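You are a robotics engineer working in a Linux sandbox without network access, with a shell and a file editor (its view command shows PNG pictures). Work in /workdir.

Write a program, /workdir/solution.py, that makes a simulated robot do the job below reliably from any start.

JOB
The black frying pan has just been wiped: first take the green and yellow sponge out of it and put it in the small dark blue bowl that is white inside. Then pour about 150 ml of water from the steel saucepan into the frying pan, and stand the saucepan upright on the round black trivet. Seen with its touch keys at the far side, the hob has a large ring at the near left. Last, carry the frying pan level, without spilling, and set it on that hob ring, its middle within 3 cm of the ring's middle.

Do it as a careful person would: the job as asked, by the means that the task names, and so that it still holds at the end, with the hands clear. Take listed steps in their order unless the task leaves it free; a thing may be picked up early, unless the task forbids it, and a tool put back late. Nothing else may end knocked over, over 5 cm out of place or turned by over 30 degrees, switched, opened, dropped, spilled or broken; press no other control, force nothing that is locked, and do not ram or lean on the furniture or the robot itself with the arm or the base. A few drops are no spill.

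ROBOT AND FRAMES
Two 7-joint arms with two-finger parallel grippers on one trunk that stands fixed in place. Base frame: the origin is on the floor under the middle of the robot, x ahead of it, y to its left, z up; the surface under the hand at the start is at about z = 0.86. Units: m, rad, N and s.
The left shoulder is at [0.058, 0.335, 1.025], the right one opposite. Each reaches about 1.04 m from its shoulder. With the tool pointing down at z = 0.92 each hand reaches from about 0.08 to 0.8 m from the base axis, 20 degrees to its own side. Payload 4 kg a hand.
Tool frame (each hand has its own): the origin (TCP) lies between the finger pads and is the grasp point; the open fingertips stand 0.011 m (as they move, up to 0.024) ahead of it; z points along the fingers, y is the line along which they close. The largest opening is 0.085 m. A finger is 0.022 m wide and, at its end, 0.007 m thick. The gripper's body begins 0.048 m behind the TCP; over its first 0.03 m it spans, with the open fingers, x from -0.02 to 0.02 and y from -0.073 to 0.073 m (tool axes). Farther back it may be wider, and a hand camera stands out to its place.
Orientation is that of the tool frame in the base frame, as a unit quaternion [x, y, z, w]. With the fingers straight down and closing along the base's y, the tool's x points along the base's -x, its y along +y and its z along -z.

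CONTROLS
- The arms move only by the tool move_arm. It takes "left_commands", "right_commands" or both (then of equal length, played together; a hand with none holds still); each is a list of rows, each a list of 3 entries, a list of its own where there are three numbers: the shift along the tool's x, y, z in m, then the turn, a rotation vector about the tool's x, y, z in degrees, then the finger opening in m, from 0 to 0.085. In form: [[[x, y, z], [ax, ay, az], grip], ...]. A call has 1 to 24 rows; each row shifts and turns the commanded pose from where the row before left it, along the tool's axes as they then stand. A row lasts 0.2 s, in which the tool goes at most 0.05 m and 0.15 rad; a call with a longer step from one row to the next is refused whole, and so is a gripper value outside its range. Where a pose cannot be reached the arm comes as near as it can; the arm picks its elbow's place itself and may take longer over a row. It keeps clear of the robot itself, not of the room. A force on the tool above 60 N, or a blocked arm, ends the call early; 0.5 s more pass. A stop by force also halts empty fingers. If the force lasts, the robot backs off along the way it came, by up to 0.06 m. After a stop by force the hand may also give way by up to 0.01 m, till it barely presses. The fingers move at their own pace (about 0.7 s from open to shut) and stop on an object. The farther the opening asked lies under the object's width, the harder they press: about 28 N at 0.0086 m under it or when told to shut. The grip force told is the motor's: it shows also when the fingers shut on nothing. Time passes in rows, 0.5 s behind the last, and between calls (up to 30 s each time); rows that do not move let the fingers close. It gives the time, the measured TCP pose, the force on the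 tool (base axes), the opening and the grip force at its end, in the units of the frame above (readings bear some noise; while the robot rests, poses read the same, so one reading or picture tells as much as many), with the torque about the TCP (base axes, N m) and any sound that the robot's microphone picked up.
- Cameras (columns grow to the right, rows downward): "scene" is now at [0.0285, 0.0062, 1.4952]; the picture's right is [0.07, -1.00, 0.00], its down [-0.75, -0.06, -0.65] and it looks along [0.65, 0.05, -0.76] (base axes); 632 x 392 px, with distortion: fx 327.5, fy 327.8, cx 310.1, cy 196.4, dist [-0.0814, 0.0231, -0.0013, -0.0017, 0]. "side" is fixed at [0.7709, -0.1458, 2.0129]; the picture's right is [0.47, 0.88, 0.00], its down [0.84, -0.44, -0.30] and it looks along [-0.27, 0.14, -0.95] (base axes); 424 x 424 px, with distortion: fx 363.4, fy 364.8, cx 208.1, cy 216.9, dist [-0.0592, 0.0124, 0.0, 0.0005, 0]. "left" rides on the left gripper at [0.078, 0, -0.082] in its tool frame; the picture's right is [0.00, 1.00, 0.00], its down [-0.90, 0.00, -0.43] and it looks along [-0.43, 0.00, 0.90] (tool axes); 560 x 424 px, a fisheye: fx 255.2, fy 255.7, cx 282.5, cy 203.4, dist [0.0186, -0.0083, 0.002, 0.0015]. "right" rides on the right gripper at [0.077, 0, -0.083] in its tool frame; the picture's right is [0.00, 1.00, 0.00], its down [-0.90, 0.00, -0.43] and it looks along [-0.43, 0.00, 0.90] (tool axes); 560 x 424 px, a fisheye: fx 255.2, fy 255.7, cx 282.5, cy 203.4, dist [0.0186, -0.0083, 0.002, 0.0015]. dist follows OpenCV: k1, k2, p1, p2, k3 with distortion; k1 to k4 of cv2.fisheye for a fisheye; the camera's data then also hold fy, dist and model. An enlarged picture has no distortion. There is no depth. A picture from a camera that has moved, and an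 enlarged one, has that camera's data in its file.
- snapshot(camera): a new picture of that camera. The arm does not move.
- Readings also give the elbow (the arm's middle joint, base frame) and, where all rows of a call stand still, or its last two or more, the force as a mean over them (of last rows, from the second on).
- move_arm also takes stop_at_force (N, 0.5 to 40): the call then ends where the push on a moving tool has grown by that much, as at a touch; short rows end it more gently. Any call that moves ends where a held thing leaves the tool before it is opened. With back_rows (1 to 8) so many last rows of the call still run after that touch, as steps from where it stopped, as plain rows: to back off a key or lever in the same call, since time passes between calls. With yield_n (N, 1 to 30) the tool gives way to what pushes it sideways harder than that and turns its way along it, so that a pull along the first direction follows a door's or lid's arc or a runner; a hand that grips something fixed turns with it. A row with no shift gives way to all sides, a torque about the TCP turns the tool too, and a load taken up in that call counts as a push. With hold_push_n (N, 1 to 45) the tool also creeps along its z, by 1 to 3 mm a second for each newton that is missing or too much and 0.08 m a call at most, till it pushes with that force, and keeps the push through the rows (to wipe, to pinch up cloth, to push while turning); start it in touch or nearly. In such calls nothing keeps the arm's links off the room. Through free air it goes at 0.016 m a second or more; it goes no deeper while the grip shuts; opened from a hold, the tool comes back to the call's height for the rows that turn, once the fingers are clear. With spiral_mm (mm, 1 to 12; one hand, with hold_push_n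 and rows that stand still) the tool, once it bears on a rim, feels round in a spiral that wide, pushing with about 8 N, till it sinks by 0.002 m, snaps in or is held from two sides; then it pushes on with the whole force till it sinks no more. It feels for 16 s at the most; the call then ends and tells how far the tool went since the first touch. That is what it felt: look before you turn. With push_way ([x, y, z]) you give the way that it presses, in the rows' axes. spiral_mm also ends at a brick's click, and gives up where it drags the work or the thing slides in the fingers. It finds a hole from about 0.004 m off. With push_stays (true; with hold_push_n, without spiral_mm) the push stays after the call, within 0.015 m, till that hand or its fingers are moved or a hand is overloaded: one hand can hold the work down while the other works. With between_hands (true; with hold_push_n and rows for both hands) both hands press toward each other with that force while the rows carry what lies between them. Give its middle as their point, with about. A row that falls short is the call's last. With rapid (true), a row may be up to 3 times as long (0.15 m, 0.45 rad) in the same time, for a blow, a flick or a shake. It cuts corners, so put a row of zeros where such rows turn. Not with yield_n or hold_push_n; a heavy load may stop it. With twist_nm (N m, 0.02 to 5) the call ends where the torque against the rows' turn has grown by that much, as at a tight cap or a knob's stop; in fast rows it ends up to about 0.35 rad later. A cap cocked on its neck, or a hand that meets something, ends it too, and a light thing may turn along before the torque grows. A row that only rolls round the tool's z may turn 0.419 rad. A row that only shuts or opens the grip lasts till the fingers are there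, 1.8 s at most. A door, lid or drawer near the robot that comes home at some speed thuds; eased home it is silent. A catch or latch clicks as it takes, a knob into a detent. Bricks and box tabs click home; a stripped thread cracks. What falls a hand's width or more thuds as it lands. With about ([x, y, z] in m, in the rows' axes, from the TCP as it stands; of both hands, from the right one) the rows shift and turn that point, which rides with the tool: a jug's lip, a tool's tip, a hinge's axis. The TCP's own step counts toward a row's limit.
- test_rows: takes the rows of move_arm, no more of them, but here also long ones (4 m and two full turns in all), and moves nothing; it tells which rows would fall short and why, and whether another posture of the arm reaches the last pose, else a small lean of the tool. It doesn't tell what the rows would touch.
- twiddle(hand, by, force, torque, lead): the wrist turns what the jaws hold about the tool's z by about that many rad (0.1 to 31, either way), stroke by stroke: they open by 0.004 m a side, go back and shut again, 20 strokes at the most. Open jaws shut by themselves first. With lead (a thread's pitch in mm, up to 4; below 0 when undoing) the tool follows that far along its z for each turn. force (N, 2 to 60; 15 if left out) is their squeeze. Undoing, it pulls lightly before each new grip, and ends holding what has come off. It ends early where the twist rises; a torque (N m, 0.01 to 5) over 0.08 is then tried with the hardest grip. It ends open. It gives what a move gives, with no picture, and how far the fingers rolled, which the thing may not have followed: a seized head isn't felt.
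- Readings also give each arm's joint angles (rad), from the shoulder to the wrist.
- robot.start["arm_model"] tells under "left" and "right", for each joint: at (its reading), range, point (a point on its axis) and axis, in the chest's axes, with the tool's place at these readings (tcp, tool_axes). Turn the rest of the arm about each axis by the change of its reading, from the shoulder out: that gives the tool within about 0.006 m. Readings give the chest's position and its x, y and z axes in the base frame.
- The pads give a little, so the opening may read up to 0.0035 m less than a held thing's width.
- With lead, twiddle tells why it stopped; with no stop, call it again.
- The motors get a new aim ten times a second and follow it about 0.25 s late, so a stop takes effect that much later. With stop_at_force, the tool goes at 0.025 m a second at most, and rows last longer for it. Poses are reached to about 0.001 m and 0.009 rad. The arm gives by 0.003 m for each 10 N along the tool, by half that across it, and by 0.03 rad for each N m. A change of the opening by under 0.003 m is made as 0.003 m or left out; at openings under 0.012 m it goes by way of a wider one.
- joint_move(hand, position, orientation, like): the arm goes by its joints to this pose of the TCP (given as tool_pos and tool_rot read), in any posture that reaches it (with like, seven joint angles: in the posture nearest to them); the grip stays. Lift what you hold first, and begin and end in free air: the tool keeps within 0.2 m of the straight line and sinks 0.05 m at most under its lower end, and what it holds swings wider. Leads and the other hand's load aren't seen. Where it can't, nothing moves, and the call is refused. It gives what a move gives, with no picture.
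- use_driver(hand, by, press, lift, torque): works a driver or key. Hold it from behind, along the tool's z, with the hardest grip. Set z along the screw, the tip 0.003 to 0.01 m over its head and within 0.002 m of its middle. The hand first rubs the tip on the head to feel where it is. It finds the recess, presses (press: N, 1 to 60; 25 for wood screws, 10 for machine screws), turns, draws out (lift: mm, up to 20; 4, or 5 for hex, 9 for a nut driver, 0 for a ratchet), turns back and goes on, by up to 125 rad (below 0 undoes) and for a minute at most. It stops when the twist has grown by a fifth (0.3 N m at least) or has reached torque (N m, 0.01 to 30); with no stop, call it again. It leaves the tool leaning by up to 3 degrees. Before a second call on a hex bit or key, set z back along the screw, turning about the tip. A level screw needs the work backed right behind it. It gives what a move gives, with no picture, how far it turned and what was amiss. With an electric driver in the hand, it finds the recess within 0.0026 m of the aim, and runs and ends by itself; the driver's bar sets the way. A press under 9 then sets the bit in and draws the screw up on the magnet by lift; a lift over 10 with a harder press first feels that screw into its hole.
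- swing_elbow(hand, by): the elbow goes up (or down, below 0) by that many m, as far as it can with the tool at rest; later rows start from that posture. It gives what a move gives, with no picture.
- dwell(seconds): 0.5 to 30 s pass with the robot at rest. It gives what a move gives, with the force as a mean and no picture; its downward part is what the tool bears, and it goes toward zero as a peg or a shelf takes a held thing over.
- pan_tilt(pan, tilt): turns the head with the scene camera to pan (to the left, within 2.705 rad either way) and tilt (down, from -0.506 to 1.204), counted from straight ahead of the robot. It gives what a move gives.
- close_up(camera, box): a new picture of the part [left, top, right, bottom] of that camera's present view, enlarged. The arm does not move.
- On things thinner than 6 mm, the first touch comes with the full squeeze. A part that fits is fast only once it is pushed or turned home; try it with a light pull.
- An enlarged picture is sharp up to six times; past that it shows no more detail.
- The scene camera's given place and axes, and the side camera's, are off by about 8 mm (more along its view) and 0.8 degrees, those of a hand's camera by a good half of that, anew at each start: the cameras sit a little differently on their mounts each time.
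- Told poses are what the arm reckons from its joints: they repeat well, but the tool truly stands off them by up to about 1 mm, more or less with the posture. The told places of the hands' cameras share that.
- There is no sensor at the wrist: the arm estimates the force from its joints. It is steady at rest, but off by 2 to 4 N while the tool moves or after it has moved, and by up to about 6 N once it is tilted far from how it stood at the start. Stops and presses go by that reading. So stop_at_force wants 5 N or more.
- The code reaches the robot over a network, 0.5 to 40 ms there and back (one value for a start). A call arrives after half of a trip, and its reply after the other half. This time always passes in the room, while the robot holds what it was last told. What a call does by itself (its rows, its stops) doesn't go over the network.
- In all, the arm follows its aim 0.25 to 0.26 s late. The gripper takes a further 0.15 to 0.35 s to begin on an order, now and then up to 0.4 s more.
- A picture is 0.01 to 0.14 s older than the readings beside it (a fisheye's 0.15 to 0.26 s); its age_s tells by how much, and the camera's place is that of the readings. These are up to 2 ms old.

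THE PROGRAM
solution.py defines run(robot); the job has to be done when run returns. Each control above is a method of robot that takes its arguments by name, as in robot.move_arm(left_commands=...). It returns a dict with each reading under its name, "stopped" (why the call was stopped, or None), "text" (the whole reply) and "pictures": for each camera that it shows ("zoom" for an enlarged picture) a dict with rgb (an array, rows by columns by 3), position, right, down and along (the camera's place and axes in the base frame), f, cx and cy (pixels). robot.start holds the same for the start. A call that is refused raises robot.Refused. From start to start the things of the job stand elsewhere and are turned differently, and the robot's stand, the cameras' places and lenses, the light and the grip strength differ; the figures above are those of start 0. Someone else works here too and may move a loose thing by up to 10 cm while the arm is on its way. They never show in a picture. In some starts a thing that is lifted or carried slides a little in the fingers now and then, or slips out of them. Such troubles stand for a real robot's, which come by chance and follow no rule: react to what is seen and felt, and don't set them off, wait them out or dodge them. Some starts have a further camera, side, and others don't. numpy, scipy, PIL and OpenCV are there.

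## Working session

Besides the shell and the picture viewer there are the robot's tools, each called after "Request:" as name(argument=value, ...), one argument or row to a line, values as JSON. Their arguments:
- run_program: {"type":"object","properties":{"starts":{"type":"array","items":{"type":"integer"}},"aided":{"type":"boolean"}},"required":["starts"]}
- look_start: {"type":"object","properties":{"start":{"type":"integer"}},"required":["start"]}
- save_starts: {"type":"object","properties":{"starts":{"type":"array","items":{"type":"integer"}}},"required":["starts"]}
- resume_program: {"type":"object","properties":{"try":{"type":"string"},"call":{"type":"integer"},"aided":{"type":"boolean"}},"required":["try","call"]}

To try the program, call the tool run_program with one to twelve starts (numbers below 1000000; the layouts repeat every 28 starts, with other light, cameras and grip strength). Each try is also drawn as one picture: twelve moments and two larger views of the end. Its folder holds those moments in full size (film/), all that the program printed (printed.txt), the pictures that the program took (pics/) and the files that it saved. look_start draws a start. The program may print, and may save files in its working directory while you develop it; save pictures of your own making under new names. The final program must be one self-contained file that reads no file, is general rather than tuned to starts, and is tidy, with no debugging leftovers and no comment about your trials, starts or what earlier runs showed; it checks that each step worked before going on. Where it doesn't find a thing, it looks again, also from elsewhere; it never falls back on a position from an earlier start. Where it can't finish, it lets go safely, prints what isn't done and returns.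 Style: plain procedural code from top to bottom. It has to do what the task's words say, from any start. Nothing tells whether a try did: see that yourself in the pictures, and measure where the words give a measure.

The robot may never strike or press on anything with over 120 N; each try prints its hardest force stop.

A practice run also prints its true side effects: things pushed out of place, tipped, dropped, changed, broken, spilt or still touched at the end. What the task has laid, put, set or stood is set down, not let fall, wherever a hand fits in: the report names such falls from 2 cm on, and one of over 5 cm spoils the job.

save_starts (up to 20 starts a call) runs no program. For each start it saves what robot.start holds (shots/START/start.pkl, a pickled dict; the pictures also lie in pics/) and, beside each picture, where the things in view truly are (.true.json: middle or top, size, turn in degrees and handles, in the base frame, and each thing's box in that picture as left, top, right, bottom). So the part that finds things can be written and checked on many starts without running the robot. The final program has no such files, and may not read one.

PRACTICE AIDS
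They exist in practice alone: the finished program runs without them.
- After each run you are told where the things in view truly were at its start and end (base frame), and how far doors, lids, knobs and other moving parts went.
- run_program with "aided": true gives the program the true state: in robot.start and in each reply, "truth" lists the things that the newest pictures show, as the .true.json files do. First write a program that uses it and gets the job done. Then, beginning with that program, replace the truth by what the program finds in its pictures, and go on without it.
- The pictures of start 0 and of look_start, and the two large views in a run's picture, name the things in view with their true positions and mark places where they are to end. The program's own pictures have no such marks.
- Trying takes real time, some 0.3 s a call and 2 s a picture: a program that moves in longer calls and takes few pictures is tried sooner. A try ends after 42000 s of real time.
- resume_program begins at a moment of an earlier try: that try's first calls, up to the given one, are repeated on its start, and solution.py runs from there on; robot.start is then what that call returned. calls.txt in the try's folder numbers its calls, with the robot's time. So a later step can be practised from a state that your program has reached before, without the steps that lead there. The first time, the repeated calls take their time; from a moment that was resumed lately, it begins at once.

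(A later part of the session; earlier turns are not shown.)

Request:
run_program(
  starts=[100,101,102,103,104,105,106,107,108,109,56,32],
  aided=true,
)

```text
start 100: the program ran to its end; ended at 242 s after 119 calls; force stops 0; side effects: none; picture: runs/021_start100/film.png
truly, at the start (base frame, m): sponge middle [0.596, 0.025, 0.886]; navy flowered bowl middle [0.901, -0.066, 0.89], turned -31.0 degrees; saucepan middle [0.649, -0.267, 0.909], turned 2.0 degrees; frying pan middle [0.621, 0.095, 0.903], turned 70.0 degrees; trivet top [0.327, -0.282, 0.878], turned 91.0 degrees; hob back right ring top [0.398, 0.32, 0.866], turned 90.0 degrees; trivet middle [0.327, -0.282, 0.869], turned 91.0 degrees; meat pie middle [0.448, -0.522, 0.881], turned 90.0 degrees
truly, at the end (base frame, m): sponge middle [0.911, -0.071, 0.914]; navy flowered bowl middle [0.901, -0.066, 0.89], turned -31.0 degrees; saucepan middle [0.392, -0.327, 0.927], turned -25.0 degrees; frying pan middle [0.436, 0.393, 0.903], turned 61.0 degrees; trivet top [0.327, -0.282, 0.878], turned 91.0 degrees; hob back right ring top [0.398, 0.32, 0.866], turned 90.0 degrees; meat pie middle [0.447, -0.742, 0.881], turned 90.0 degrees; pastry brush middle [0.28, -0.667, 0.869], turned 90.0 degrees; meat pie middle [0.448, -0.522, 0.881], turned 90.0 degrees; flour bag middle [0.527, -0.971, 0.946], turned 134.0 degrees
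truly, parts that move: hob one zone key slides from 0 (shut) to 2 (open) mm: -0 at the start, -0 to -0 on the way, -0 at the end; hob two zone key slides from 0 (shut) to 2 (open) mm: -0 at the start, -0 to -0 on the way, -0 at the end; hob three zone key slides from 0 (shut) to 2 (open) mm: -0 at the start, -0 to -0 on the way, -0 at the end; hob four zone key slides from 0 (shut) to 2 (open) mm: -0 at the start, -0 to -0 on the way, -0 at the end; hob power key slides from 0 (shut) to 2 (open) mm: -0 at the start, -0 to -0 on the way, -0 at the end; hob minus key slides from 0 (shut) to 2 (open) mm: -0 at the start, -0 to -0 on the way, -0 at the end; hob plus key slides from 0 (shut) to 2 (open) mm: -0 at the start, -0 to -0 on the way, -0 at the end
Poured 150 ml.
The job is done.

start 101: the program ran to its end; ended at 257 s after 125 calls; force stops 0; side effects: none; picture: runs/021_start101/film.png
truly, at the start (base frame, m): sponge middle [0.596, 0.024, 0.886]; navy flowered bowl middle [0.944, -0.29, 0.89], turned -146.0 degrees; saucepan middle [0.59, -0.353, 0.909], turned -90.0 degrees; frying pan middle [0.621, 0.095, 0.903], turned 70.0 degrees; trivet top [0.314, -0.254, 0.878], turned 9.0 degrees; hob back right ring top [0.398, 0.32, 0.866], turned 90.0 degrees; trivet middle [0.314, -0.254, 0.869], turned 9.0 degrees
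truly, at the end (base frame, m): sponge middle [0.959, -0.29, 0.916]; navy flowered bowl middle [0.944, -0.29, 0.89], turned -146.0 degrees; saucepan middle [0.389, -0.29, 0.927], turned -26.0 degrees; frying pan middle [0.417, 0.39, 0.903], turned 76.0 degrees; trivet top [0.314, -0.254, 0.878], turned 9.0 degrees; hob back right ring top [0.398, 0.32, 0.866], turned 90.0 degrees; meat pie middle [0.447, -0.742, 0.881], turned 90.0 degrees; pastry brush middle [0.28, -0.667, 0.869], turned 90.0 degrees; meat pie middle [0.448, -0.522, 0.881], turned 90.0 degrees; flour bag middle [0.527, -0.971, 0.946], turned 134.0 degrees
truly, parts that move: hob power key slides from 0 (shut) to 2 (open) mm: -0 at the start, -0 to -0 on the way, -0 at the end; hob minus key slides from 0 (shut) to 2 (open) mm: -0 at the start, -0 to -0 on the way, -0 at the end; hob plus key slides from 0 (shut) to 2 (open) mm: -0 at the start, -0 to -0 on the way, -0 at the end; hob one zone key slides from 0 (shut) to 2 (open) mm: -0 at the start, -0 to -0 on the way, -0 at the end; hob two zone key slides from 0 (shut) to 2 (open) mm: -0 at the start, -0 to -0 on the way, -0 at the end; hob three zone key slides from 0 (shut) to 2 (open) mm: -0 at the start, -0 to -0 on the way, -0 at the end; hob four zone key slides from 0 (shut) to 2 (open) mm: -0 at the start, -0 to -0 on the way, -0 at the end
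Poured 150 ml.
The job is done.

start 102: the program ran to its end; ended at 259 s after 125 calls; force stops 0; side effects: none; picture: runs/021_start102/film.png
truly, at the start (base frame, m): sponge middle [0.546, 0.075, 0.886]; navy flowered bowl middle [0.933, -0.044, 0.89], turned 180.0 degrees; saucepan middle [0.735, -0.36, 0.909], turned 6.0 degrees; frying pan middle [0.571, 0.145, 0.903], turned 70.0 degrees; trivet top [0.295, -0.217, 0.878], turned 143.0 degrees; hob back right ring top [0.348, 0.37, 0.866], turned 90.0 degrees; trivet middle [0.295, -0.217, 0.869], turned 143.0 degrees
truly, at the end (base frame, m): sponge middle [0.943, -0.049, 0.915]; navy flowered bowl middle [0.933, -0.044, 0.89], turned 180.0 degrees; saucepan middle [0.366, -0.258, 0.927], turned -27.0 degrees; frying pan middle [0.372, 0.438, 0.903], turned 69.0 degrees; trivet top [0.295, -0.217, 0.878], turned 143.0 degrees; hob back right ring top [0.348, 0.37, 0.866], turned 90.0 degrees; meat pie middle [0.397, -0.692, 0.881], turned 90.0 degrees; flour bag middle [0.477, -0.921, 0.946], turned 134.0 degrees; pastry brush middle [0.23, -0.617, 0.869], turned 90.0 degrees; meat pie middle [0.398, -0.472, 0.881], turned 90.0 degrees; glass bowl middle [0.65, -0.8, 0.887], turned 90.0 degrees; dough ball middle [0.438, -1.033, 0.884]
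truly, parts that move: hob power key slides from 0 (shut) to 2 (open) mm: -0 at the start, -0 to -0 on the way, -0 at the end; hob minus key slides from 0 (shut) to 2 (open) mm: -0 at the start, -0 to -0 on the way, -0 at the end; hob plus key slides from 0 (shut) to 2 (open) mm: -0 at the start, -0 to -0 on the way, -0 at the end; hob one zone key slides from 0 (shut) to 2 (open) mm: -0 at the start, -0 to -0 on the way, -0 at the end; hob two zone key slides from 0 (shut) to 2 (open) mm: -0 at the start, -0 to -0 on the way, -0 at the end; hob three zone key slides from 0 (shut) to 2 (open) mm: -0 at the start, -0 to -0 on the way, -0 at the end; hob four zone key slides from 0 (shut) to 2 (open) mm: -0 at the start, -0 to -0 on the way, -0 at the end
Poured 150 ml.
The job is done.

start 103: the program ran to its end; ended at 377 s after 184 calls; force stops 0; side effects: none; picture: runs/021_start103/film.png
truly, at the start (base frame, m): sponge middle [0.596, 0.025, 0.886]; navy flowered bowl middle [0.956, 0.006, 0.89], turned 116.0 degrees; saucepan middle [0.59, -0.353, 0.909], turned -90.0 degrees; frying pan middle [0.621, 0.095, 0.903], turned 70.0 degrees; trivet top [0.343, -0.289, 0.878], turned 48.0 degrees; hob back right ring top [0.398, 0.32, 0.866], turned 90.0 degrees; trivet middle [0.343, -0.289, 0.869], turned 48.0 degrees; hob one zone key middle [0.764, 0.182, 0.866], slid to -0.0 (shut 0.0, open 0.002); hob plus key middle [0.764, 0.122, 0.866], slid to -0.0 (shut 0.0, open 0.002); hob two zone key middle [0.764, 0.222, 0.866], slid to -0.0 (shut 0.0, open 0.002); hob minus key middle [0.764, 0.082, 0.866], slid to -0.0 (shut 0.0, open 0.002); hob three zone key middle [0.764, 0.262, 0.866], slid to -0.0 (shut 0.0, open 0.002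); meat pie middle [0.448, -0.522, 0.881], turned 90.0 degrees; hob four zone key middle [0.764, 0.302, 0.866], slid to -0.0 (shut 0.0, open 0.002)
truly, at the end (base frame, m): sponge middle [0.967, 0.003, 0.915]; navy flowered bowl middle [0.956, 0.006, 0.89], turned 116.0 degrees; saucepan middle [0.415, -0.319, 0.927], turned -24.0 degrees; frying pan middle [0.436, 0.387, 0.903], turned 57.0 degrees; trivet top [0.343, -0.289, 0.878], turned 48.0 degrees; hob back right ring top [0.398, 0.32, 0.866], turned 90.0 degrees; meat pie middle [0.447, -0.742, 0.881], turned 90.0 degrees; pastry brush middle [0.28, -0.667, 0.869], turned 90.0 degrees; meat pie middle [0.448, -0.522, 0.881], turned 90.0 degrees; flour bag middle [0.527, -0.971, 0.946], turned 134.0 degrees
truly, parts that move: hob one zone key slides from 0 (shut) to 2 (open) mm: -0 at the start, -0 to -0 on the way, -0 at the end; hob plus key slides from 0 (shut) to 2 (open) mm: -0 at the start, -0 to -0 on the way, -0 at the end; hob two zone key slides from 0 (shut) to 2 (open) mm: -0 at the start, -0 to -0 on the way, -0 at the end; hob minus key slides from 0 (shut) to 2 (open) mm: -0 at the start, -0 to -0 on the way, -0 at the end; hob three zone key slides from 0 (shut) to 2 (open) mm: -0 at the start, -0 to -0 on the way, -0 at the end; hob four zone key slides from 0 (shut) to 2 (open) mm: -0 at the start, -0 to -0 on the way, -0 at the end; hob power key slides from 0 (shut) to 2 (open) mm: -0 at the start, -0 to -0 on the way, -0 at the end
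While pouring the water: the frying pan has slid too far in the fingers.
While pouring the water: the frying pan has slid too far in the fingers.
Poured 150 ml.
The job is done.

start 104: the program ran to its end; ended at 391 s after 195 calls; force stops 0; side effects: none; picture: runs/021_start104/film.png
truly, at the start (base frame, m): sponge middle [0.596, 0.074, 0.886]; navy flowered bowl middle [0.961, 0.093, 0.89], turned 30.0 degrees; saucepan middle [0.773, -0.37, 0.909], turned -18.0 degrees; frying pan middle [0.621, 0.145, 0.903], turned 70.0 degrees; trivet top [0.452, -0.222, 0.878], turned -165.0 degrees; hob back right ring top [0.398, 0.37, 0.866], turned 90.0 degrees; trivet middle [0.452, -0.222, 0.869], turned -165.0 degrees
truly, at the end (base frame, m): sponge middle [0.973, 0.09, 0.915]; navy flowered bowl middle [0.961, 0.093, 0.89], turned 30.0 degrees; saucepan middle [0.529, -0.247, 0.927], turned -23.0 degrees; frying pan middle [0.42, 0.449, 0.903], turned 75.0 degrees; trivet top [0.452, -0.222, 0.878], turned -165.0 degrees; hob back right ring top [0.398, 0.37, 0.866], turned 90.0 degrees; meat pie middle [0.447, -0.692, 0.881], turned 90.0 degrees; pastry brush middle [0.28, -0.617, 0.869], turned 90.0 degrees; flour bag middle [0.527, -0.921, 0.946], turned 134.0 degrees; meat pie middle [0.448, -0.472, 0.881], turned 90.0 degrees; dough ball middle [0.488, -1.033, 0.884]
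truly, parts that move: hob power key slides from 0 (shut) to 2 (open) mm: -0 at the start, -0 to -0 on the way, -0 at the end; hob minus key slides from 0 (shut) to 2 (open) mm: -0 at the start, -0 to -0 on the way, -0 at the end; hob three zone key slides from 0 (shut) to 2 (open) mm: -0 at the start, -0 to -0 on the way, -0 at the end; hob one zone key slides from 0 (shut) to 2 (open) mm: -0 at the start, -0 to -0 on the way, -0 at the end; hob two zone key slides from 0 (shut) to 2 (open) mm: -0 at the start, -0 to -0 on the way, -0 at the end; hob four zone key slides from 0 (shut) to 2 (open) mm: -0 at the start, -0 to -0 on the way, -0 at the end; hob plus key slides from 0 (shut) to 2 (open) mm: -0 at the start, -0 to -0 on the way, -0 at the end
Poured 150 ml.
While standing the saucepan on the trivet: something is under the saucepan.
While setting the frying pan on the ring: the frying pan has slid too far in the fingers.
While setting the frying pan on the ring: the frying pan has slid too far in the fingers.
The job is done.

start 105: the program ran to its end; ended at 248 s after 121 calls; force stops 0; side effects: none; picture: runs/021_start105/film.png
truly, at the start (base frame, m): sponge middle [0.596, -0.026, 0.886]; navy flowered bowl middle [0.981, -0.223, 0.89], turned -170.0 degrees; saucepan middle [0.59, -0.403, 0.909], turned -90.0 degrees; frying pan middle [0.621, 0.045, 0.903], turned 70.0 degrees; trivet top [0.347, -0.324, 0.878], turned 138.0 degrees; hob back right ring top [0.398, 0.27, 0.866], turned 90.0 degrees; trivet middle [0.347, -0.324, 0.869], turned 138.0 degrees; meat pie middle [0.448, -0.572, 0.881], turned 90.0 degrees
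truly, at the end (base frame, m): sponge middle [0.993, -0.222, 0.915]; navy flowered bowl middle [0.981, -0.223, 0.89], turned -170.0 degrees; saucepan middle [0.428, -0.36, 0.927], turned -24.0 degrees; frying pan middle [0.422, 0.345, 0.903], turned 70.0 degrees; trivet top [0.347, -0.324, 0.878], turned 138.0 degrees; hob back right ring top [0.398, 0.27, 0.866], turned 90.0 degrees; pastry brush middle [0.28, -0.717, 0.869], turned 90.0 degrees; meat pie middle [0.447, -0.792, 0.881], turned 90.0 degrees; meat pie middle [0.448, -0.572, 0.881], turned 90.0 degrees; flour bag middle [0.527, -1.021, 0.946], turned 134.0 degrees
truly, parts that move: hob minus key slides from 0 (shut) to 2 (open) mm: -0 at the start, -0 to -0 on the way, -0 at the end; hob plus key slides from 0 (shut) to 2 (open) mm: -0 at the start, -0 to -0 on the way, -0 at the end; hob one zone key slides from 0 (shut) to 2 (open) mm: -0 at the start, -0 to -0 on the way, -0 at the end; hob two zone key slides from 0 (shut) to 2 (open) mm: -0 at the start, -0 to -0 on the way, -0 at the end; hob three zone key slides from 0 (shut) to 2 (open) mm: -0 at the start, -0 to -0 on the way, -0 at the end; hob power key slides from 0 (shut) to 2 (open) mm: -0 at the start, -0 to -0 on the way, -0 at the end; hob four zone key slides from 0 (shut) to 2 (open) mm: -0 at the start, -0 to -0 on the way, -0 at the end
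Poured 150 ml.
The job is done.

start 106: the program ran to its end; ended at 259 s after 124 calls; force stops 0; side effects: none; picture: runs/021_start106/film.png
truly, at the start (base frame, m): sponge middle [0.596, 0.024, 0.886]; navy flowered bowl middle [0.978, -0.033, 0.89], turned 41.0 degrees; saucepan middle [0.752, -0.381, 0.909], turned 28.0 degrees; frying pan middle [0.621, 0.095, 0.903], turned 70.0 degrees; trivet top [0.311, -0.245, 0.878], turned 96.0 degrees; hob back right ring top [0.398, 0.32, 0.866], turned 90.0 degrees; trivet middle [0.311, -0.245, 0.869], turned 96.0 degrees; meat pie middle [0.448, -0.522, 0.881], turned 90.0 degrees
truly, at the end (base frame, m): sponge middle [0.989, -0.037, 0.914]; navy flowered bowl middle [0.978, -0.033, 0.89], turned 41.0 degrees; saucepan middle [0.388, -0.276, 0.927], turned -23.0 degrees; frying pan middle [0.43, 0.393, 0.903], turned 64.0 degrees; trivet top [0.311, -0.245, 0.878], turned 96.0 degrees; hob back right ring top [0.398, 0.32, 0.866], turned 90.0 degrees; meat pie middle [0.447, -0.742, 0.881], turned 90.0 degrees; pastry brush middle [0.28, -0.667, 0.869], turned 90.0 degrees; meat pie middle [0.448, -0.522, 0.881], turned 90.0 degrees; flour bag middle [0.527, -0.971, 0.946], turned 134.0 degrees
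truly, parts that move: hob one zone key slides from 0 (shut) to 2 (open) mm: -0 at the start, -0 to -0 on the way, -0 at the end; hob four zone key slides from 0 (shut) to 2 (open) mm: -0 at the start, -0 to -0 on the way, -0 at the end; hob power key slides from 0 (shut) to 2 (open) mm: -0 at the start, -0 to -0 on the way, -0 at the end; hob minus key slides from 0 (shut) to 2 (open) mm: -0 at the start, -0 to -0 on the way, -0 at the end; hob plus key slides from 0 (shut) to 2 (open) mm: -0 at the start, -0 to -0 on the way, -0 at the end; hob two zone key slides from 0 (shut) to 2 (open) mm: -0 at the start, -0 to -0 on the way, -0 at the end; hob three zone key slides from 0 (shut) to 2 (open) mm: -0 at the start, -0 to -0 on the way, -0 at the end
Poured 150 ml.
The job is done.

start 107: the program ran to its end; ended at 250 s after 122 calls; force stops 0; side effects: none; picture: runs/021_start107/film.png
truly, at the start (base frame, m): sponge middle [0.596, 0.074, 0.886]; navy flowered bowl middle [0.832, -0.252, 0.89], turned -138.0 degrees; saucepan middle [0.59, -0.303, 0.909], turned -90.0 degrees; frying pan middle [0.621, 0.145, 0.903], turned 70.0 degrees; trivet top [0.354, -0.252, 0.878], turned 30.0 degrees; hob back right ring top [0.398, 0.37, 0.866], turned 90.0 degrees; trivet middle [0.354, -0.252, 0.869], turned 30.0 degrees; hob plus key middle [0.764, 0.172, 0.866], slid to -0.0 (shut 0.0, open 0.002); hob minus key middle [0.764, 0.132, 0.866], slid to -0.0 (shut 0.0, open 0.002); hob power key middle [0.764, 0.092, 0.866], slid to -0.0 (shut 0.0, open 0.002); hob one zone key middle [0.764, 0.232, 0.866], slid to -0.0 (shut 0.0, open 0.002); hob two zone key middle [0.764, 0.272, 0.866], slid to -0.0 (shut 0.0, open 0.002);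 meat pie middle [0.448, -0.472, 0.881], turned 90.0 degrees
truly, at the end (base frame, m): sponge middle [0.85, -0.258, 0.915]; navy flowered bowl middle [0.837, -0.252, 0.89], turned -126.0 degrees; saucepan middle [0.43, -0.287, 0.927], turned -24.0 degrees; frying pan middle [0.419, 0.441, 0.903], turned 78.0 degrees; trivet top [0.354, -0.252, 0.878], turned 30.0 degrees; hob back right ring top [0.398, 0.37, 0.866], turned 90.0 degrees; meat pie middle [0.447, -0.692, 0.881], turned 90.0 degrees; pastry brush middle [0.28, -0.617, 0.869], turned 90.0 degrees; flour bag middle [0.527, -0.921, 0.946], turned 134.0 degrees; meat pie middle [0.448, -0.472, 0.881], turned 90.0 degrees; dough ball middle [0.488, -1.033, 0.884]
truly, parts that move: hob plus key slides from 0 (shut) to 2 (open) mm: -0 at the start, -0 to -0 on the way, -0 at the end; hob minus key slides from 0 (shut) to 2 (open) mm: -0 at the start, -0 to -0 on the way, -0 at the end; hob power key slides from 0 (shut) to 2 (open) mm: -0 at the start, -0 to -0 on the way, -0 at the end; hob one zone key slides from 0 (shut) to 2 (open) mm: -0 at the start, -0 to -0 on the way, -0 at the end; hob two zone key slides from 0 (shut) to 2 (open) mm: -0 at the start, -0 to -0 on the way, -0 at the end; hob three zone key slides from 0 (shut) to 2 (open) mm: -0 at the start, -0 to -0 on the way, -0 at the end; hob four zone key slides from 0 (shut) to 2 (open) mm: -0 at the start, -0 to -0 on the way, -0 at the end
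Poured 150 ml.
The job is done.

start 108: the program ran to its end; ended at 305 s after 154 calls; force stops 0; side effects: none; picture: runs/021_start108/film.png
truly, at the start (base frame, m): sponge middle [0.646, 0.025, 0.886]; navy flowered bowl middle [0.923, -0.236, 0.89], turned 63.0 degrees; saucepan middle [0.64, -0.353, 0.909], turned -90.0 degrees; frying pan middle [0.671, 0.095, 0.903], turned 70.0 degrees; trivet top [0.407, -0.262, 0.878], turned 73.0 degrees; hob back right ring top [0.448, 0.32, 0.866], turned 90.0 degrees; trivet middle [0.407, -0.262, 0.869], turned 73.0 degrees
truly, at the end (base frame, m): sponge middle [0.933, -0.234, 0.914]; navy flowered bowl middle [0.923, -0.236, 0.89], turned 63.0 degrees; saucepan middle [0.487, -0.298, 0.927], turned -25.0 degrees; frying pan middle [0.475, 0.391, 0.903], turned 72.0 degrees; trivet top [0.407, -0.262, 0.878], turned 73.0 degrees; hob back right ring top [0.448, 0.32, 0.866], turned 90.0 degrees; pastry brush middle [0.33, -0.667, 0.869], turned 90.0 degrees; meat pie middle [0.497, -0.742, 0.881], turned 90.0 degrees; meat pie middle [0.498, -0.522, 0.881], turned 90.0 degrees; flour bag middle [0.577, -0.971, 0.946], turned 134.0 degrees
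truly, parts that move: hob power key slides from 0 (shut) to 2 (open) mm: -0 at the start, -0 to -0 on the way, -0 at the end; hob minus key slides from 0 (shut) to 2 (open) mm: -0 at the start, -0 to -0 on the way, -0 at the end; hob plus key slides from 0 (shut) to 2 (open) mm: -0 at the start, -0 to -0 on the way, -0 at the end; hob one zone key slides from 0 (shut) to 2 (open) mm: -0 at the start, -0 to -0 on the way, -0 at the end; hob two zone key slides from 0 (shut) to 2 (open) mm: -0 at the start, -0 to -0 on the way, -0 at the end; hob three zone key slides from 0 (shut) to 2 (open) mm: -0 at the start, -0 to -0 on the way, -0 at the end; hob four zone key slides from 0 (shut) to 2 (open) mm: -0 at the start, -0 to -0 on the way, -0 at the end
While pouring the water: the frying pan has slid too far in the fingers.
Poured 150 ml.
While setting the frying pan on the ring: the frying pan has slid too far in the fingers.
The job is done.

start 109: the program ran to its end; ended at 253 s after 122 calls; force stops 0; side effects: none; picture: runs/021_start109/film.png
truly, at the start (base frame, m): sponge middle [0.596, 0.074, 0.886]; navy flowered bowl middle [0.89, 0.097, 0.89], turned -159.0 degrees; saucepan middle [0.59, -0.303, 0.909], turned -90.0 degrees; frying pan middle [0.621, 0.145, 0.903], turned 70.0 degrees; trivet top [0.362, -0.247, 0.878], turned -129.0 degrees; hob back right ring top [0.398, 0.37, 0.866], turned 90.0 degrees; trivet middle [0.362, -0.247, 0.869], turned -129.0 degrees; meat pie middle [0.448, -0.472, 0.881], turned 90.0 degrees
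truly, at the end (base frame, m): sponge middle [0.902, 0.096, 0.914]; navy flowered bowl middle [0.891, 0.098, 0.89], turned -157.0 degrees; saucepan middle [0.44, -0.285, 0.927], turned -25.0 degrees; frying pan middle [0.418, 0.438, 0.903], turned 76.0 degrees; trivet top [0.362, -0.247, 0.878], turned -129.0 degrees; hob back right ring top [0.398, 0.37, 0.866], turned 90.0 degrees; meat pie middle [0.447, -0.692, 0.881], turned 90.0 degrees; pastry brush middle [0.28, -0.617, 0.869], turned 90.0 degrees; flour bag middle [0.527, -0.921, 0.946], turned 134.0 degrees; meat pie middle [0.448, -0.472, 0.881], turned 90.0 degrees; dough ball middle [0.488, -1.033, 0.884]
truly, parts that move: hob power key slides from 0 (shut) to 2 (open) mm: -0 at the start, -0 to -0 on the way, -0 at the end; hob minus key slides from 0 (shut) to 2 (open) mm: -0 at the start, -0 to -0 on the way, -0 at the end; hob plus key slides from 0 (shut) to 2 (open) mm: -0 at the start, -0 to -0 on the way, -0 at the end; hob one zone key slides from 0 (shut) to 2 (open) mm: -0 at the start, -0 to -0 on the way, -0 at the end; hob two zone key slides from 0 (shut) to 2 (open) mm: -0 at the start, -0 to -0 on the way, -0 at the end; hob three zone key slides from 0 (shut) to 2 (open) mm: -0 at the start, -0 to -0 on the way, -0 at the end; hob four zone key slides from 0 (shut) to 2 (open) mm: -0 at the start, -0 to -0 on the way, -0 at the end
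Poured 150 ml.
The job is done.

start 56: the program ran to its end; ended at 282 s after 138 calls; force stops 0; side effects: none; picture: runs/021_start56/film.png
truly, at the start (base frame, m): sponge middle [0.596, 0.075, 0.886]; navy flowered bowl middle [0.939, 0.106, 0.89], turned 13.0 degrees; saucepan middle [0.59, -0.303, 0.909], turned -90.0 degrees; frying pan middle [0.621, 0.145, 0.903], turned 70.0 degrees; trivet top [0.331, -0.236, 0.878], turned -46.0 degrees; hob back right ring top [0.398, 0.37, 0.866], turned 90.0 degrees; trivet middle [0.331, -0.236, 0.869], turned -46.0 degrees; hob one zone key middle [0.764, 0.232, 0.866], slid to -0.0 (shut 0.0, open 0.002); hob plus key middle [0.764, 0.172, 0.866], slid to -0.0 (shut 0.0, open 0.002); hob two zone key middle [0.764, 0.272, 0.866], slid to -0.0 (shut 0.0, open 0.002); hob minus key middle [0.764, 0.132, 0.866], slid to -0.0 (shut 0.0, open 0.002); hob three zone key middle [0.764, 0.312, 0.866], slid to -0.0 (shut 0.0, open 0.002); hob power key middle [0.764, 0.092, 0.866], slid to -0.0 (shut 0.0, open 0.002)
truly, at the end (base frame, m): sponge middle [0.955, 0.107, 0.915]; navy flowered bowl middle [0.943, 0.108, 0.89], turned 22.0 degrees; saucepan middle [0.41, -0.273, 0.927], turned -26.0 degrees; frying pan middle [0.421, 0.446, 0.903], turned 74.0 degrees; trivet top [0.331, -0.236, 0.878], turned -47.0 degrees; hob back right ring top [0.398, 0.37, 0.866], turned 90.0 degrees; meat pie middle [0.447, -0.692, 0.881], turned 90.0 degrees; pastry brush middle [0.28, -0.617, 0.869], turned 90.0 degrees; flour bag middle [0.527, -0.921, 0.946], turned 134.0 degrees; meat pie middle [0.448, -0.472, 0.881], turned 90.0 degrees; dough ball middle [0.488, -1.033, 0.884]
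truly, parts that move: hob one zone key slides from 0 (shut) to 2 (open) mm: -0 at the start, -0 to -0 on the way, -0 at the end; hob plus key slides from 0 (shut) to 2 (open) mm: -0 at the start, -0 to -0 on the way, -0 at the end; hob two zone key slides from 0 (shut) to 2 (open) mm: -0 at the start, -0 to -0 on the way, -0 at the end; hob minus key slides from 0 (shut) to 2 (open) mm: -0 at the start, -0 to -0 on the way, -0 at the end; hob three zone key slides from 0 (shut) to 2 (open) mm: -0 at the start, -0 to -0 on the way, -0 at the end; hob power key slides from 0 (shut) to 2 (open) mm: -0 at the start, -0 to -0 on the way, -0 at the end; hob four zone key slides from 0 (shut) to 2 (open) mm: -0 at the start, -0 to -0 on the way, -0 at the end
While pouring the water: the frying pan has slid too far in the fingers.
Poured 150 ml.
The job is done.

start 32: the program ran to its end; ended at 244 s after 118 calls; force stops 0; side effects: none; picture: runs/021_start32/film.png
truly, at the start (base frame, m): sponge middle [0.546, -0.025, 0.886]; navy flowered bowl middle [0.797, -0.381, 0.89], turned -135.0 degrees; saucepan middle [0.54, -0.403, 0.909], turned -90.0 degrees; frying pan middle [0.571, 0.045, 0.903], turned 70.0 degrees; trivet top [0.254, -0.3, 0.878], turned 177.0 degrees; hob back right ring top [0.348, 0.27, 0.866], turned 90.0 degrees; trivet middle [0.254, -0.3, 0.869], turned 177.0 degrees; meat pie middle [0.398, -0.572, 0.881], turned 90.0 degrees
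truly, at the end (base frame, m): sponge middle [0.81, -0.38, 0.915]; navy flowered bowl middle [0.797, -0.381, 0.89], turned -135.0 degrees; saucepan middle [0.339, -0.331, 0.927], turned -24.0 degrees; frying pan middle [0.372, 0.341, 0.903], turned 72.0 degrees; trivet top [0.254, -0.3, 0.878], turned 177.0 degrees; hob back right ring top [0.348, 0.27, 0.866], turned 90.0 degrees; meat pie middle [0.397, -0.792, 0.881], turned 90.0 degrees; pastry brush middle [0.23, -0.717, 0.869], turned 90.0 degrees; meat pie middle [0.398, -0.572, 0.881], turned 90.0 degrees; flour bag middle [0.477, -1.021, 0.946], turned 134.0 degrees
truly, parts that move: hob minus key slides from 0 (shut) to 2 (open) mm: -0 at the start, -0 to -0 on the way, -0 at the end; hob one zone key slides from 0 (shut) to 2 (open) mm: -0 at the start, -0 to -0 on the way, -0 at the end; hob two zone key slides from 0 (shut) to 2 (open) mm: -0 at the start, -0 to -0 on the way, -0 at the end; hob three zone key slides from 0 (shut) to 2 (open) mm: -0 at the start, -0 to -0 on the way, -0 at the end; hob four zone key slides from 0 (shut) to 2 (open) mm: -0 at the start, -0 to -0 on the way, -0 at the end; hob power key slides from 0 (shut) to 2 (open) mm: -0 at the start, -0 to -0 on the way, -0 at the end; hob plus key slides from 0 (shut) to 2 (open) mm: -0 at the start, -0 to -0 on the way, -0 at the end
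Poured 150 ml.
The job is done.
```

```bash
cd /workdir; grep -v "handle\|plan " runs/021_start104/log.txt | cut -c1-140 | tail -n +14; echo; grep "held\|While\|feel" runs/021_start103/log.txt | cut -c1-120 | head -24
```

```text
  #7 scene ring [('0.94', [10, 12]), ('0.00', [202, -289])] 
  #7 scene trivet [('0.60', [-4, 14]), ('0.33', [-25, 15])] 
  #8 right trivet [('0.38', [4, 7]), ('0.32', [9, 4])] 
  #9 left ring [('0.97', [0, -1]), ('0.22', [-39, 57])] 
  #10 scene frying pan [('0.77', [9, 6]), ('0.53', [-184, 310])] 
  #10 scene saucepan [('0.71', [4, 7]), ('0.50', [-151, 417])] 
  #11 left frying pan [('0.62', [-1, -2]), ('0.18', [34, -29])] 
  #12 left frying pan [('0.57', [-3, -7]), ('0.29', [-55, -116])] 
  feel t 85.5 real 197 False left 1.1 mm [-0.1, 0.4, 1.3] 
  grip 0.0 0.0039 25.7 [-0.091, 0.6, -0.103, 1.707, -0.675, 0.826, 0.229]
  #13 t 90 held frying pan score 0.83 sag -0.3 1.0 z 39 tilt 1.1 true 1 foot 0.881 w 0.0039 fz -5.0 ml 0 brim 80.0
  feel t 94.2 real 212 False left 1.1 mm [-0.6, 0.1, -5.1] 
  #14 t 95 held frying pan score 0.81 sag 0.9 1.4 z 42 tilt 1.4 true 1 foot 0.88 w 0.0036 fz -5.2 ml 0 brim 80.0
  feel t 99.2 real 221 False left 0.9 mm [-1.9, 0.3, -5.9] 
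  #15 t 100 held frying pan score 0.82 sag 0.8 1.5 z 43 tilt 0.2 true 1 foot 0.888 w 0.0036 fz -5.7 ml 31 brim 76.1
  #16 right saucepan [('0.58', [0, -9]), ('0.17', [-47, -1])] 
  #17 right saucepan [('0.58', [0, -5]), ('0.40', [-19, 18])] 
  feel t 116.0 real 251 False left 0.7 mm [0.0, 1.1, 0.2] 
  grip 0.0 0.0051 26.9 [-0.188, 0.935, 0.037, 0.775, -0.201, 1.312, -2.229]
  #18 t 122 held saucepan score 0.45 sag 0.1 0.5 z 61 tilt 0.5 true 0 foot 0.896 w 0.0045 fz -9.4 ml 375 brim 44.3
  feel t 127.1 real 276 False left 1.0 mm [1.3, -0.8, -10.8] 
  #19 t 128 held saucepan score 0.47 sag 0.2 0.8 z 60 tilt 0.7 true 0 foot 0.894 w 0.0045 fz -9.8 ml 338 brim 46.3
  feel t 133.3 real 290 False left 0.9 mm [1.9, -0.7, -10.3] 
  #20 t 134 held saucepan score 0.38 sag -0.9 0.5 z 63 tilt 0.8 true 2 foot 0.882 w 0.0045 fz -9.8 ml 341 brim 46.1
  feel t 139.7 real 305 False left 0.6 mm [1.3, -1.5, -8.5] 
  #21 t 141 held saucepan score 0.34 sag -1.9 0.7 z 64 tilt 1.4 true 2 foot 0.883 w 0.0045 fz -7.7 ml 313 brim 47.7
  feel t 147.1 real 321 False left 1.3 mm [1.1, 1.2, -8.3] 
  #22 t 148 held saucepan score 0.31 sag -1.3 2.4 z 62 tilt 1.8 true 1 foot 0.889 w 0.0045 fz -9.1 ml 228 brim 53.4
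  #23 t 152 held frying pan score 0.83 sag 0.7 1.3 z 43 tilt 9.2 true 10 foot 0.862 w 0.0036 fz -5.2 ml 123 brim 63.0
  #24 t 156 held saucepan score 0.36 sag -1.6 0.8 z 65 tilt 1.6 true 2 foot 0.911 w 0.0045 fz -13.4 ml 350 brim 45.6
  #25 t 167 held saucepan score 0.48 sag -3.5 -0.0 z 69 tilt 20.9 true 22 foot 0.908 w 0.0048 fz -9.6 ml 328 brim 46.8
Poured 150 ml.
  #27 scene trivet [('0.22', [108, 60]), ('0.21', [-25, 15])] 
  feel t 193.7 real 1018 False left 2.0 mm [1.9, -0.3, -9.2] 
  #28 t 195 held saucepan score 0.41 sag -2.8 -0.2 z 70 tilt 0.8 true 1 foot 0.888 w 0.0048 fz -9.8 ml 363 brim 44.9
  feel t 200.9 real 1038 False left 1.3 mm [1.9, 0.4, -11.3] 
  #29 t 202 held saucepan score 0.41 sag -1.2 -0.3 z 63 tilt 1.5 true 2 foot 0.888 w 0.0048 fz -9.9 ml 218 brim 54.2
  #30 scene trivet [('0.16', [-17, 22]), ('0.12', [17, 15])] 
  feel t 205.1 real 1052 True left 55.5 mm [1.1, 0.0, -7.4] stopped in row 6 (right hand): the force on the tool changed by as muc
While standing the saucepan on the trivet: something is under the saucepan.
  feel t 206.2 real 1055 True left 54.7 mm [0.8, 0.4, -6.8] stopped in row 3 (right hand): the force on the tool changed by as muc
  grip 0.04 0.0399 0.1 [0.045, 0.276, 0.082, 1.897, -0.281, 0.794, -2.409]
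  feel t 214.1 real 1072 True left 31.5 mm [-1.1, -0.1, -3.4] stopped in row 4 (left hand): the force on the tool changed by as much
  grip 0.035 0.0348 0.1 [-0.171, 0.405, -0.166, 2.073, -0.766, 0.688, 0.393]
  #31 scene frying pan [('0.80', [9, 5]), ('0.53', [-75, 303])] 
  #31 scene saucepan [('0.78', [12, 3]), ('0.46', [-14, 291])] 
  #32 right saucepan [('0.50', [8, -2]), ('0.33', [-13, 3])] 
  #33 right saucepan [('0.59', [7, 0]), ('0.24', [0, -33])] 
  feel t 246.0 real 1131 False left 0.9 mm [0.3, -0.3, 1.3] 
  grip 0.0 0.0039 25.8 [0.229, 0.565, -0.047, 1.417, 0.023, 1.187, -1.695]
  #34 t 251 held saucepan score 0.44 sag 0.5 0.5 z 62 tilt 0.7 true 0 foot 0.897 w 0.0036 fz -9.8 ml 342 brim 46.0
  #35 scene trivet [('0.12', [-2, 10]), ('0.10', [61, 7])] 
  feel t 253.6 real 1152 False left 0.9 mm [0.2, 1.6, -9.6] 
  #36 t 255 held saucepan score 0.46 sag 0.6 0.7 z 62 tilt 0.2 true 0 foot 0.891 w 0.0036 fz -9.7 ml 350 brim 45.6
  #37 scene trivet [('0.13', [-20, 17]), ('0.09', [38, 3])] 
  feel t 258.0 real 1165 True left 29.2 mm [-0.1, -0.3, -9.0] stopped in row 6 (right hand): the force on the tool changed by as muc
  grip 0.04 0.0399 0.1 [0.239, 0.543, -0.044, 1.457, 0.028, 1.183, -1.682]
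  #38 right saucepan [('0.49', [9, -1]), ('0.29', [-3, 14])] 
  #39 scene frying pan [('0.80', [9, 5]), ('0.53', [-73, 304])] 
  #40 left frying pan [('0.58', [-2, -1]), ('0.32', [-14, 1])] 
  #41 left frying pan [('0.55', [-4, -3]), ('0.15', [94, 5])] 
  feel t 280.3 real 1206 False left 0.7 mm [-0.4, 0.3, -0.1] 
  grip 0.0 0.0039 25.6 [-0.166, 0.412, -0.143, 2.079, -0.801, 0.703, 0.431]
  #42 t 286 held frying pan score 0.82 sag -0.4 0.7 z 39 tilt 0.8 true 1 foot 0.883 w 0.0039 fz -4.3 ml 46 brim 73.4
  feel t 290.8 real 1226 False left 1.5 mm [-0.7, -0.8, -6.3] 
  #43 t 292 held frying pan score 0.78 sag -0.5 0.9 z 40 tilt 0.8 true 0 foot 0.885 w 0.0039 fz -6.2 ml 0 brim 80.0
  feel t 296.9 real 1238 False left 0.9 mm [-0.1, -0.4, -5.1] 
  #44 t 298 held frying pan score 0.78 sag -0.6 1.1 z 40 tilt 0.8 true 0 foot 0.887 w 0.0039 fz -5.1 ml 11 brim 80.0
  feel t 303.3 real 1250 False left 1.5 mm [-0.3, 0.4, -4.4] 
  #45 t 304 held frying pan score 0.79 sag 1.0 1.3 z 46 tilt 1.6 true 2 foot 0.879 w 0.0036 fz -4.3 ml 0 brim 80.0
While setting the frying pan on the ring: the frying pan has slid too far in the fingers.
  feel t 307.3 real 1259 True left 33.2 mm [-1.6, 0.7, -2.9] stopped in row 8 (left hand): the force on the tool changed by as much
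  grip 0.035 0.0348 0.0 [-0.641, 0.433, 0.052, 2.009, -0.597, 1.049, 0.841]
  #46 scene frying pan [('0.81', [11, 12]), ('0.32', [171, -240])] 
  #47 left frying pan [('0.76', [2, -3]), ('0.22', [-29, 63])] 
  #48 left frying pan [('0.71', [4, -4]), ('0.36', [-3, 15])] 
  feel t 331.8 real 1298 False left 0.4 mm [-0.1, 0.2, -0.8] 
  grip 0.0 0.0036 25.8 [-0.663, 0.426, 0.021, 2.04, -0.618, 1.002, -2.307]
  #49 t 336 held frying pan score 0.90 sag 0.1 0.1 z 39 tilt 0.2 true 0 foot 0.882 w 0.0036 fz -6.7 ml 9 brim 80.0
  feel t 339.7 real 1313 False left 0.5 mm [0.7, -0.5, -5.7] 
  #50 t 341 held frying pan score 0.92 sag 0.5 0.4 z 39 tilt 0.5 true 1 foot 0.885 w 0.0036 fz -5.6 ml 0 brim 80.0
  feel t 344.2 real 1322 False left 0.6 mm [-2.0, 0.0, -0.3] 
  #51 t 345 held frying pan score 0.94 sag 1.0 -0.1 z 61 tilt 0.7 true 0 foot 0.866 w 0.0027 fz -0.5 ml 0 brim 80.0
While setting the frying pan on the ring: the frying pan has slid too far in the fingers.
  feel t 347.2 real 1329 True left 53.8 mm [-1.7, 0.4, -0.4] stopped in row 3 (left hand): the force on the tool changed by as much
  grip 0.035 0.0348 0.0 [-0.817, 0.428, 0.082, 1.923, -0.518, 1.183, -2.225]
  #52 scene frying pan [('0.79', [9, 11]), ('0.33', [193, -299])] 
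  #53 left frying pan [('0.63', [-2, -2]), ('0.17', [36, -23])] 
  #54 left frying pan [('0.57', [-3, -7]), ('0.21', [-24, -139])] 
  feel t 371.3 real 1358 False left 0.4 mm [-0.5, -0.1, -0.5] 
  grip 0.0 0.0039 26.1 [-0.925, 0.433, -0.065, 2.032, -0.538, 1.026, 0.855]
  #55 t 376 held frying pan score 0.81 sag -0.0 0.8 z 41 tilt 0.8 true 0 foot 0.883 w 0.0039 fz -5.8 ml 0 brim 80.0
  feel t 378.0 real 1370 False left 0.9 mm [-1.8, 0.2, -6.0] 
  #56 t 379 held frying pan score 0.82 sag -0.3 1.1 z 41 tilt 0.3 true 0 foot 0.89 w 0.0039 fz -5.8 ml 0 brim 80.0
  feel t 382.2 real 1378 True left 30.2 mm [-1.4, 0.4, -4.1] stopped in row 9 (left hand): the force on the tool changed by as much
  grip 0.035 0.0348 0.0 [-0.934, 0.45, -0.052, 1.99, -0.52, 1.052, 0.857]
  #57 left frying pan [('0.68', [-1, -5]), ('0.15', [41, -50])] 
The job is done.

  feel t 30.8 real 45 False left 1.1 mm [2.1, -0.1, -0.9] 
  feel t 47.7 real 148 False left 1.1 mm [0.2, 0.6, -0.5] 
  feel t 87.6 real 207 False left 0.3 mm [0.0, -0.2, -0.9] 
  #13 t 92 held frying pan score 0.82 sag 0.8 0.9 z 44 tilt 1.2 true 0 foot 0.881 w 0.0036 fz -5.7 ml 2 brim 80.0
  feel t 96.9 real 223 False left 1.9 mm [1.7, -0.6, -4.9] 
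  #14 t 98 held frying pan score 0.81 sag 0.5 1.4 z 45 tilt 0.6 true 1 foot 0.891 w 0.0036 fz -5.1 ml 0 brim 80.0
  feel t 109.9 real 247 False left 1.4 mm [2.1, -1.0, 2.4] 
  #17 t 116 held saucepan score 0.46 sag -0.1 0.2 z 77 tilt 0.2 true 0 foot 0.895 w 0.004 fz -9.0 ml 395 brim 43.3
  feel t 121.9 real 274 False left 0.6 mm [1.2, -1.0, -8.5] 
  #18 t 123 held saucepan score 0.51 sag -0.3 0.9 z 80 tilt 0.8 true 0 foot 0.898 w 0.004 fz -8.9 ml 358 brim 45.2
  feel t 128.7 real 292 False left 1.9 mm [1.8, -2.4, -9.2] 
  #19 t 130 held saucepan score 0.57 sag -0.0 1.0 z 80 tilt 0.3 true 1 foot 0.904 w 0.004 fz -10.0 ml 388 brim 43.6
  #20 t 134 held frying pan score 0.82 sag -0.9 1.4 z 49 tilt 9.1 true 10 foot 0.859 w 0.0032 fz -5.9 ml 11 brim 80.0
While pouring the water: the frying pan has slid too far in the fingers.
  feel t 137.6 real 314 True left 36.7 mm [1.7, -0.6, -7.3] stopped in row 13 (right hand): the force on the tool change
  feel t 148.7 real 338 True left 34.9 mm [0.6, -1.0, -3.0] stopped in row 6 (left hand): the force on the tool changed 
  feel t 176.4 real 399 False left 0.9 mm [1.6, 0.4, -0.3] 
  feel t 188.0 real 428 False left 1.0 mm [2.4, -0.3, 1.7] 
  #26 t 195 held saucepan score 0.52 sag 1.8 0.6 z 72 tilt 1.9 true 2 foot 0.894 w 0.0036 fz -8.1 ml 363 brim 44.9
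  feel t 197.5 real 452 False left 0.8 mm [2.4, -0.6, -9.0] 
  #27 t 198 held saucepan score 0.52 sag 2.7 1.0 z 73 tilt 0.9 true 1 foot 0.904 w 0.0036 fz -9.1 ml 380 brim 44.0
  #28 t 203 held frying pan score 0.80 sag -0.7 0.9 z 46 tilt 8.2 true 9 foot 0.854 w 0.0032 fz -4.8 ml 58 brim 71.3
While pouring the water: the frying pan has slid too far in the fingers.
  feel t 206.8 real 478 True left 25.3 mm [1.3, -1.7, -7.9] stopped in row 14 (right hand): the force on the tool change
```

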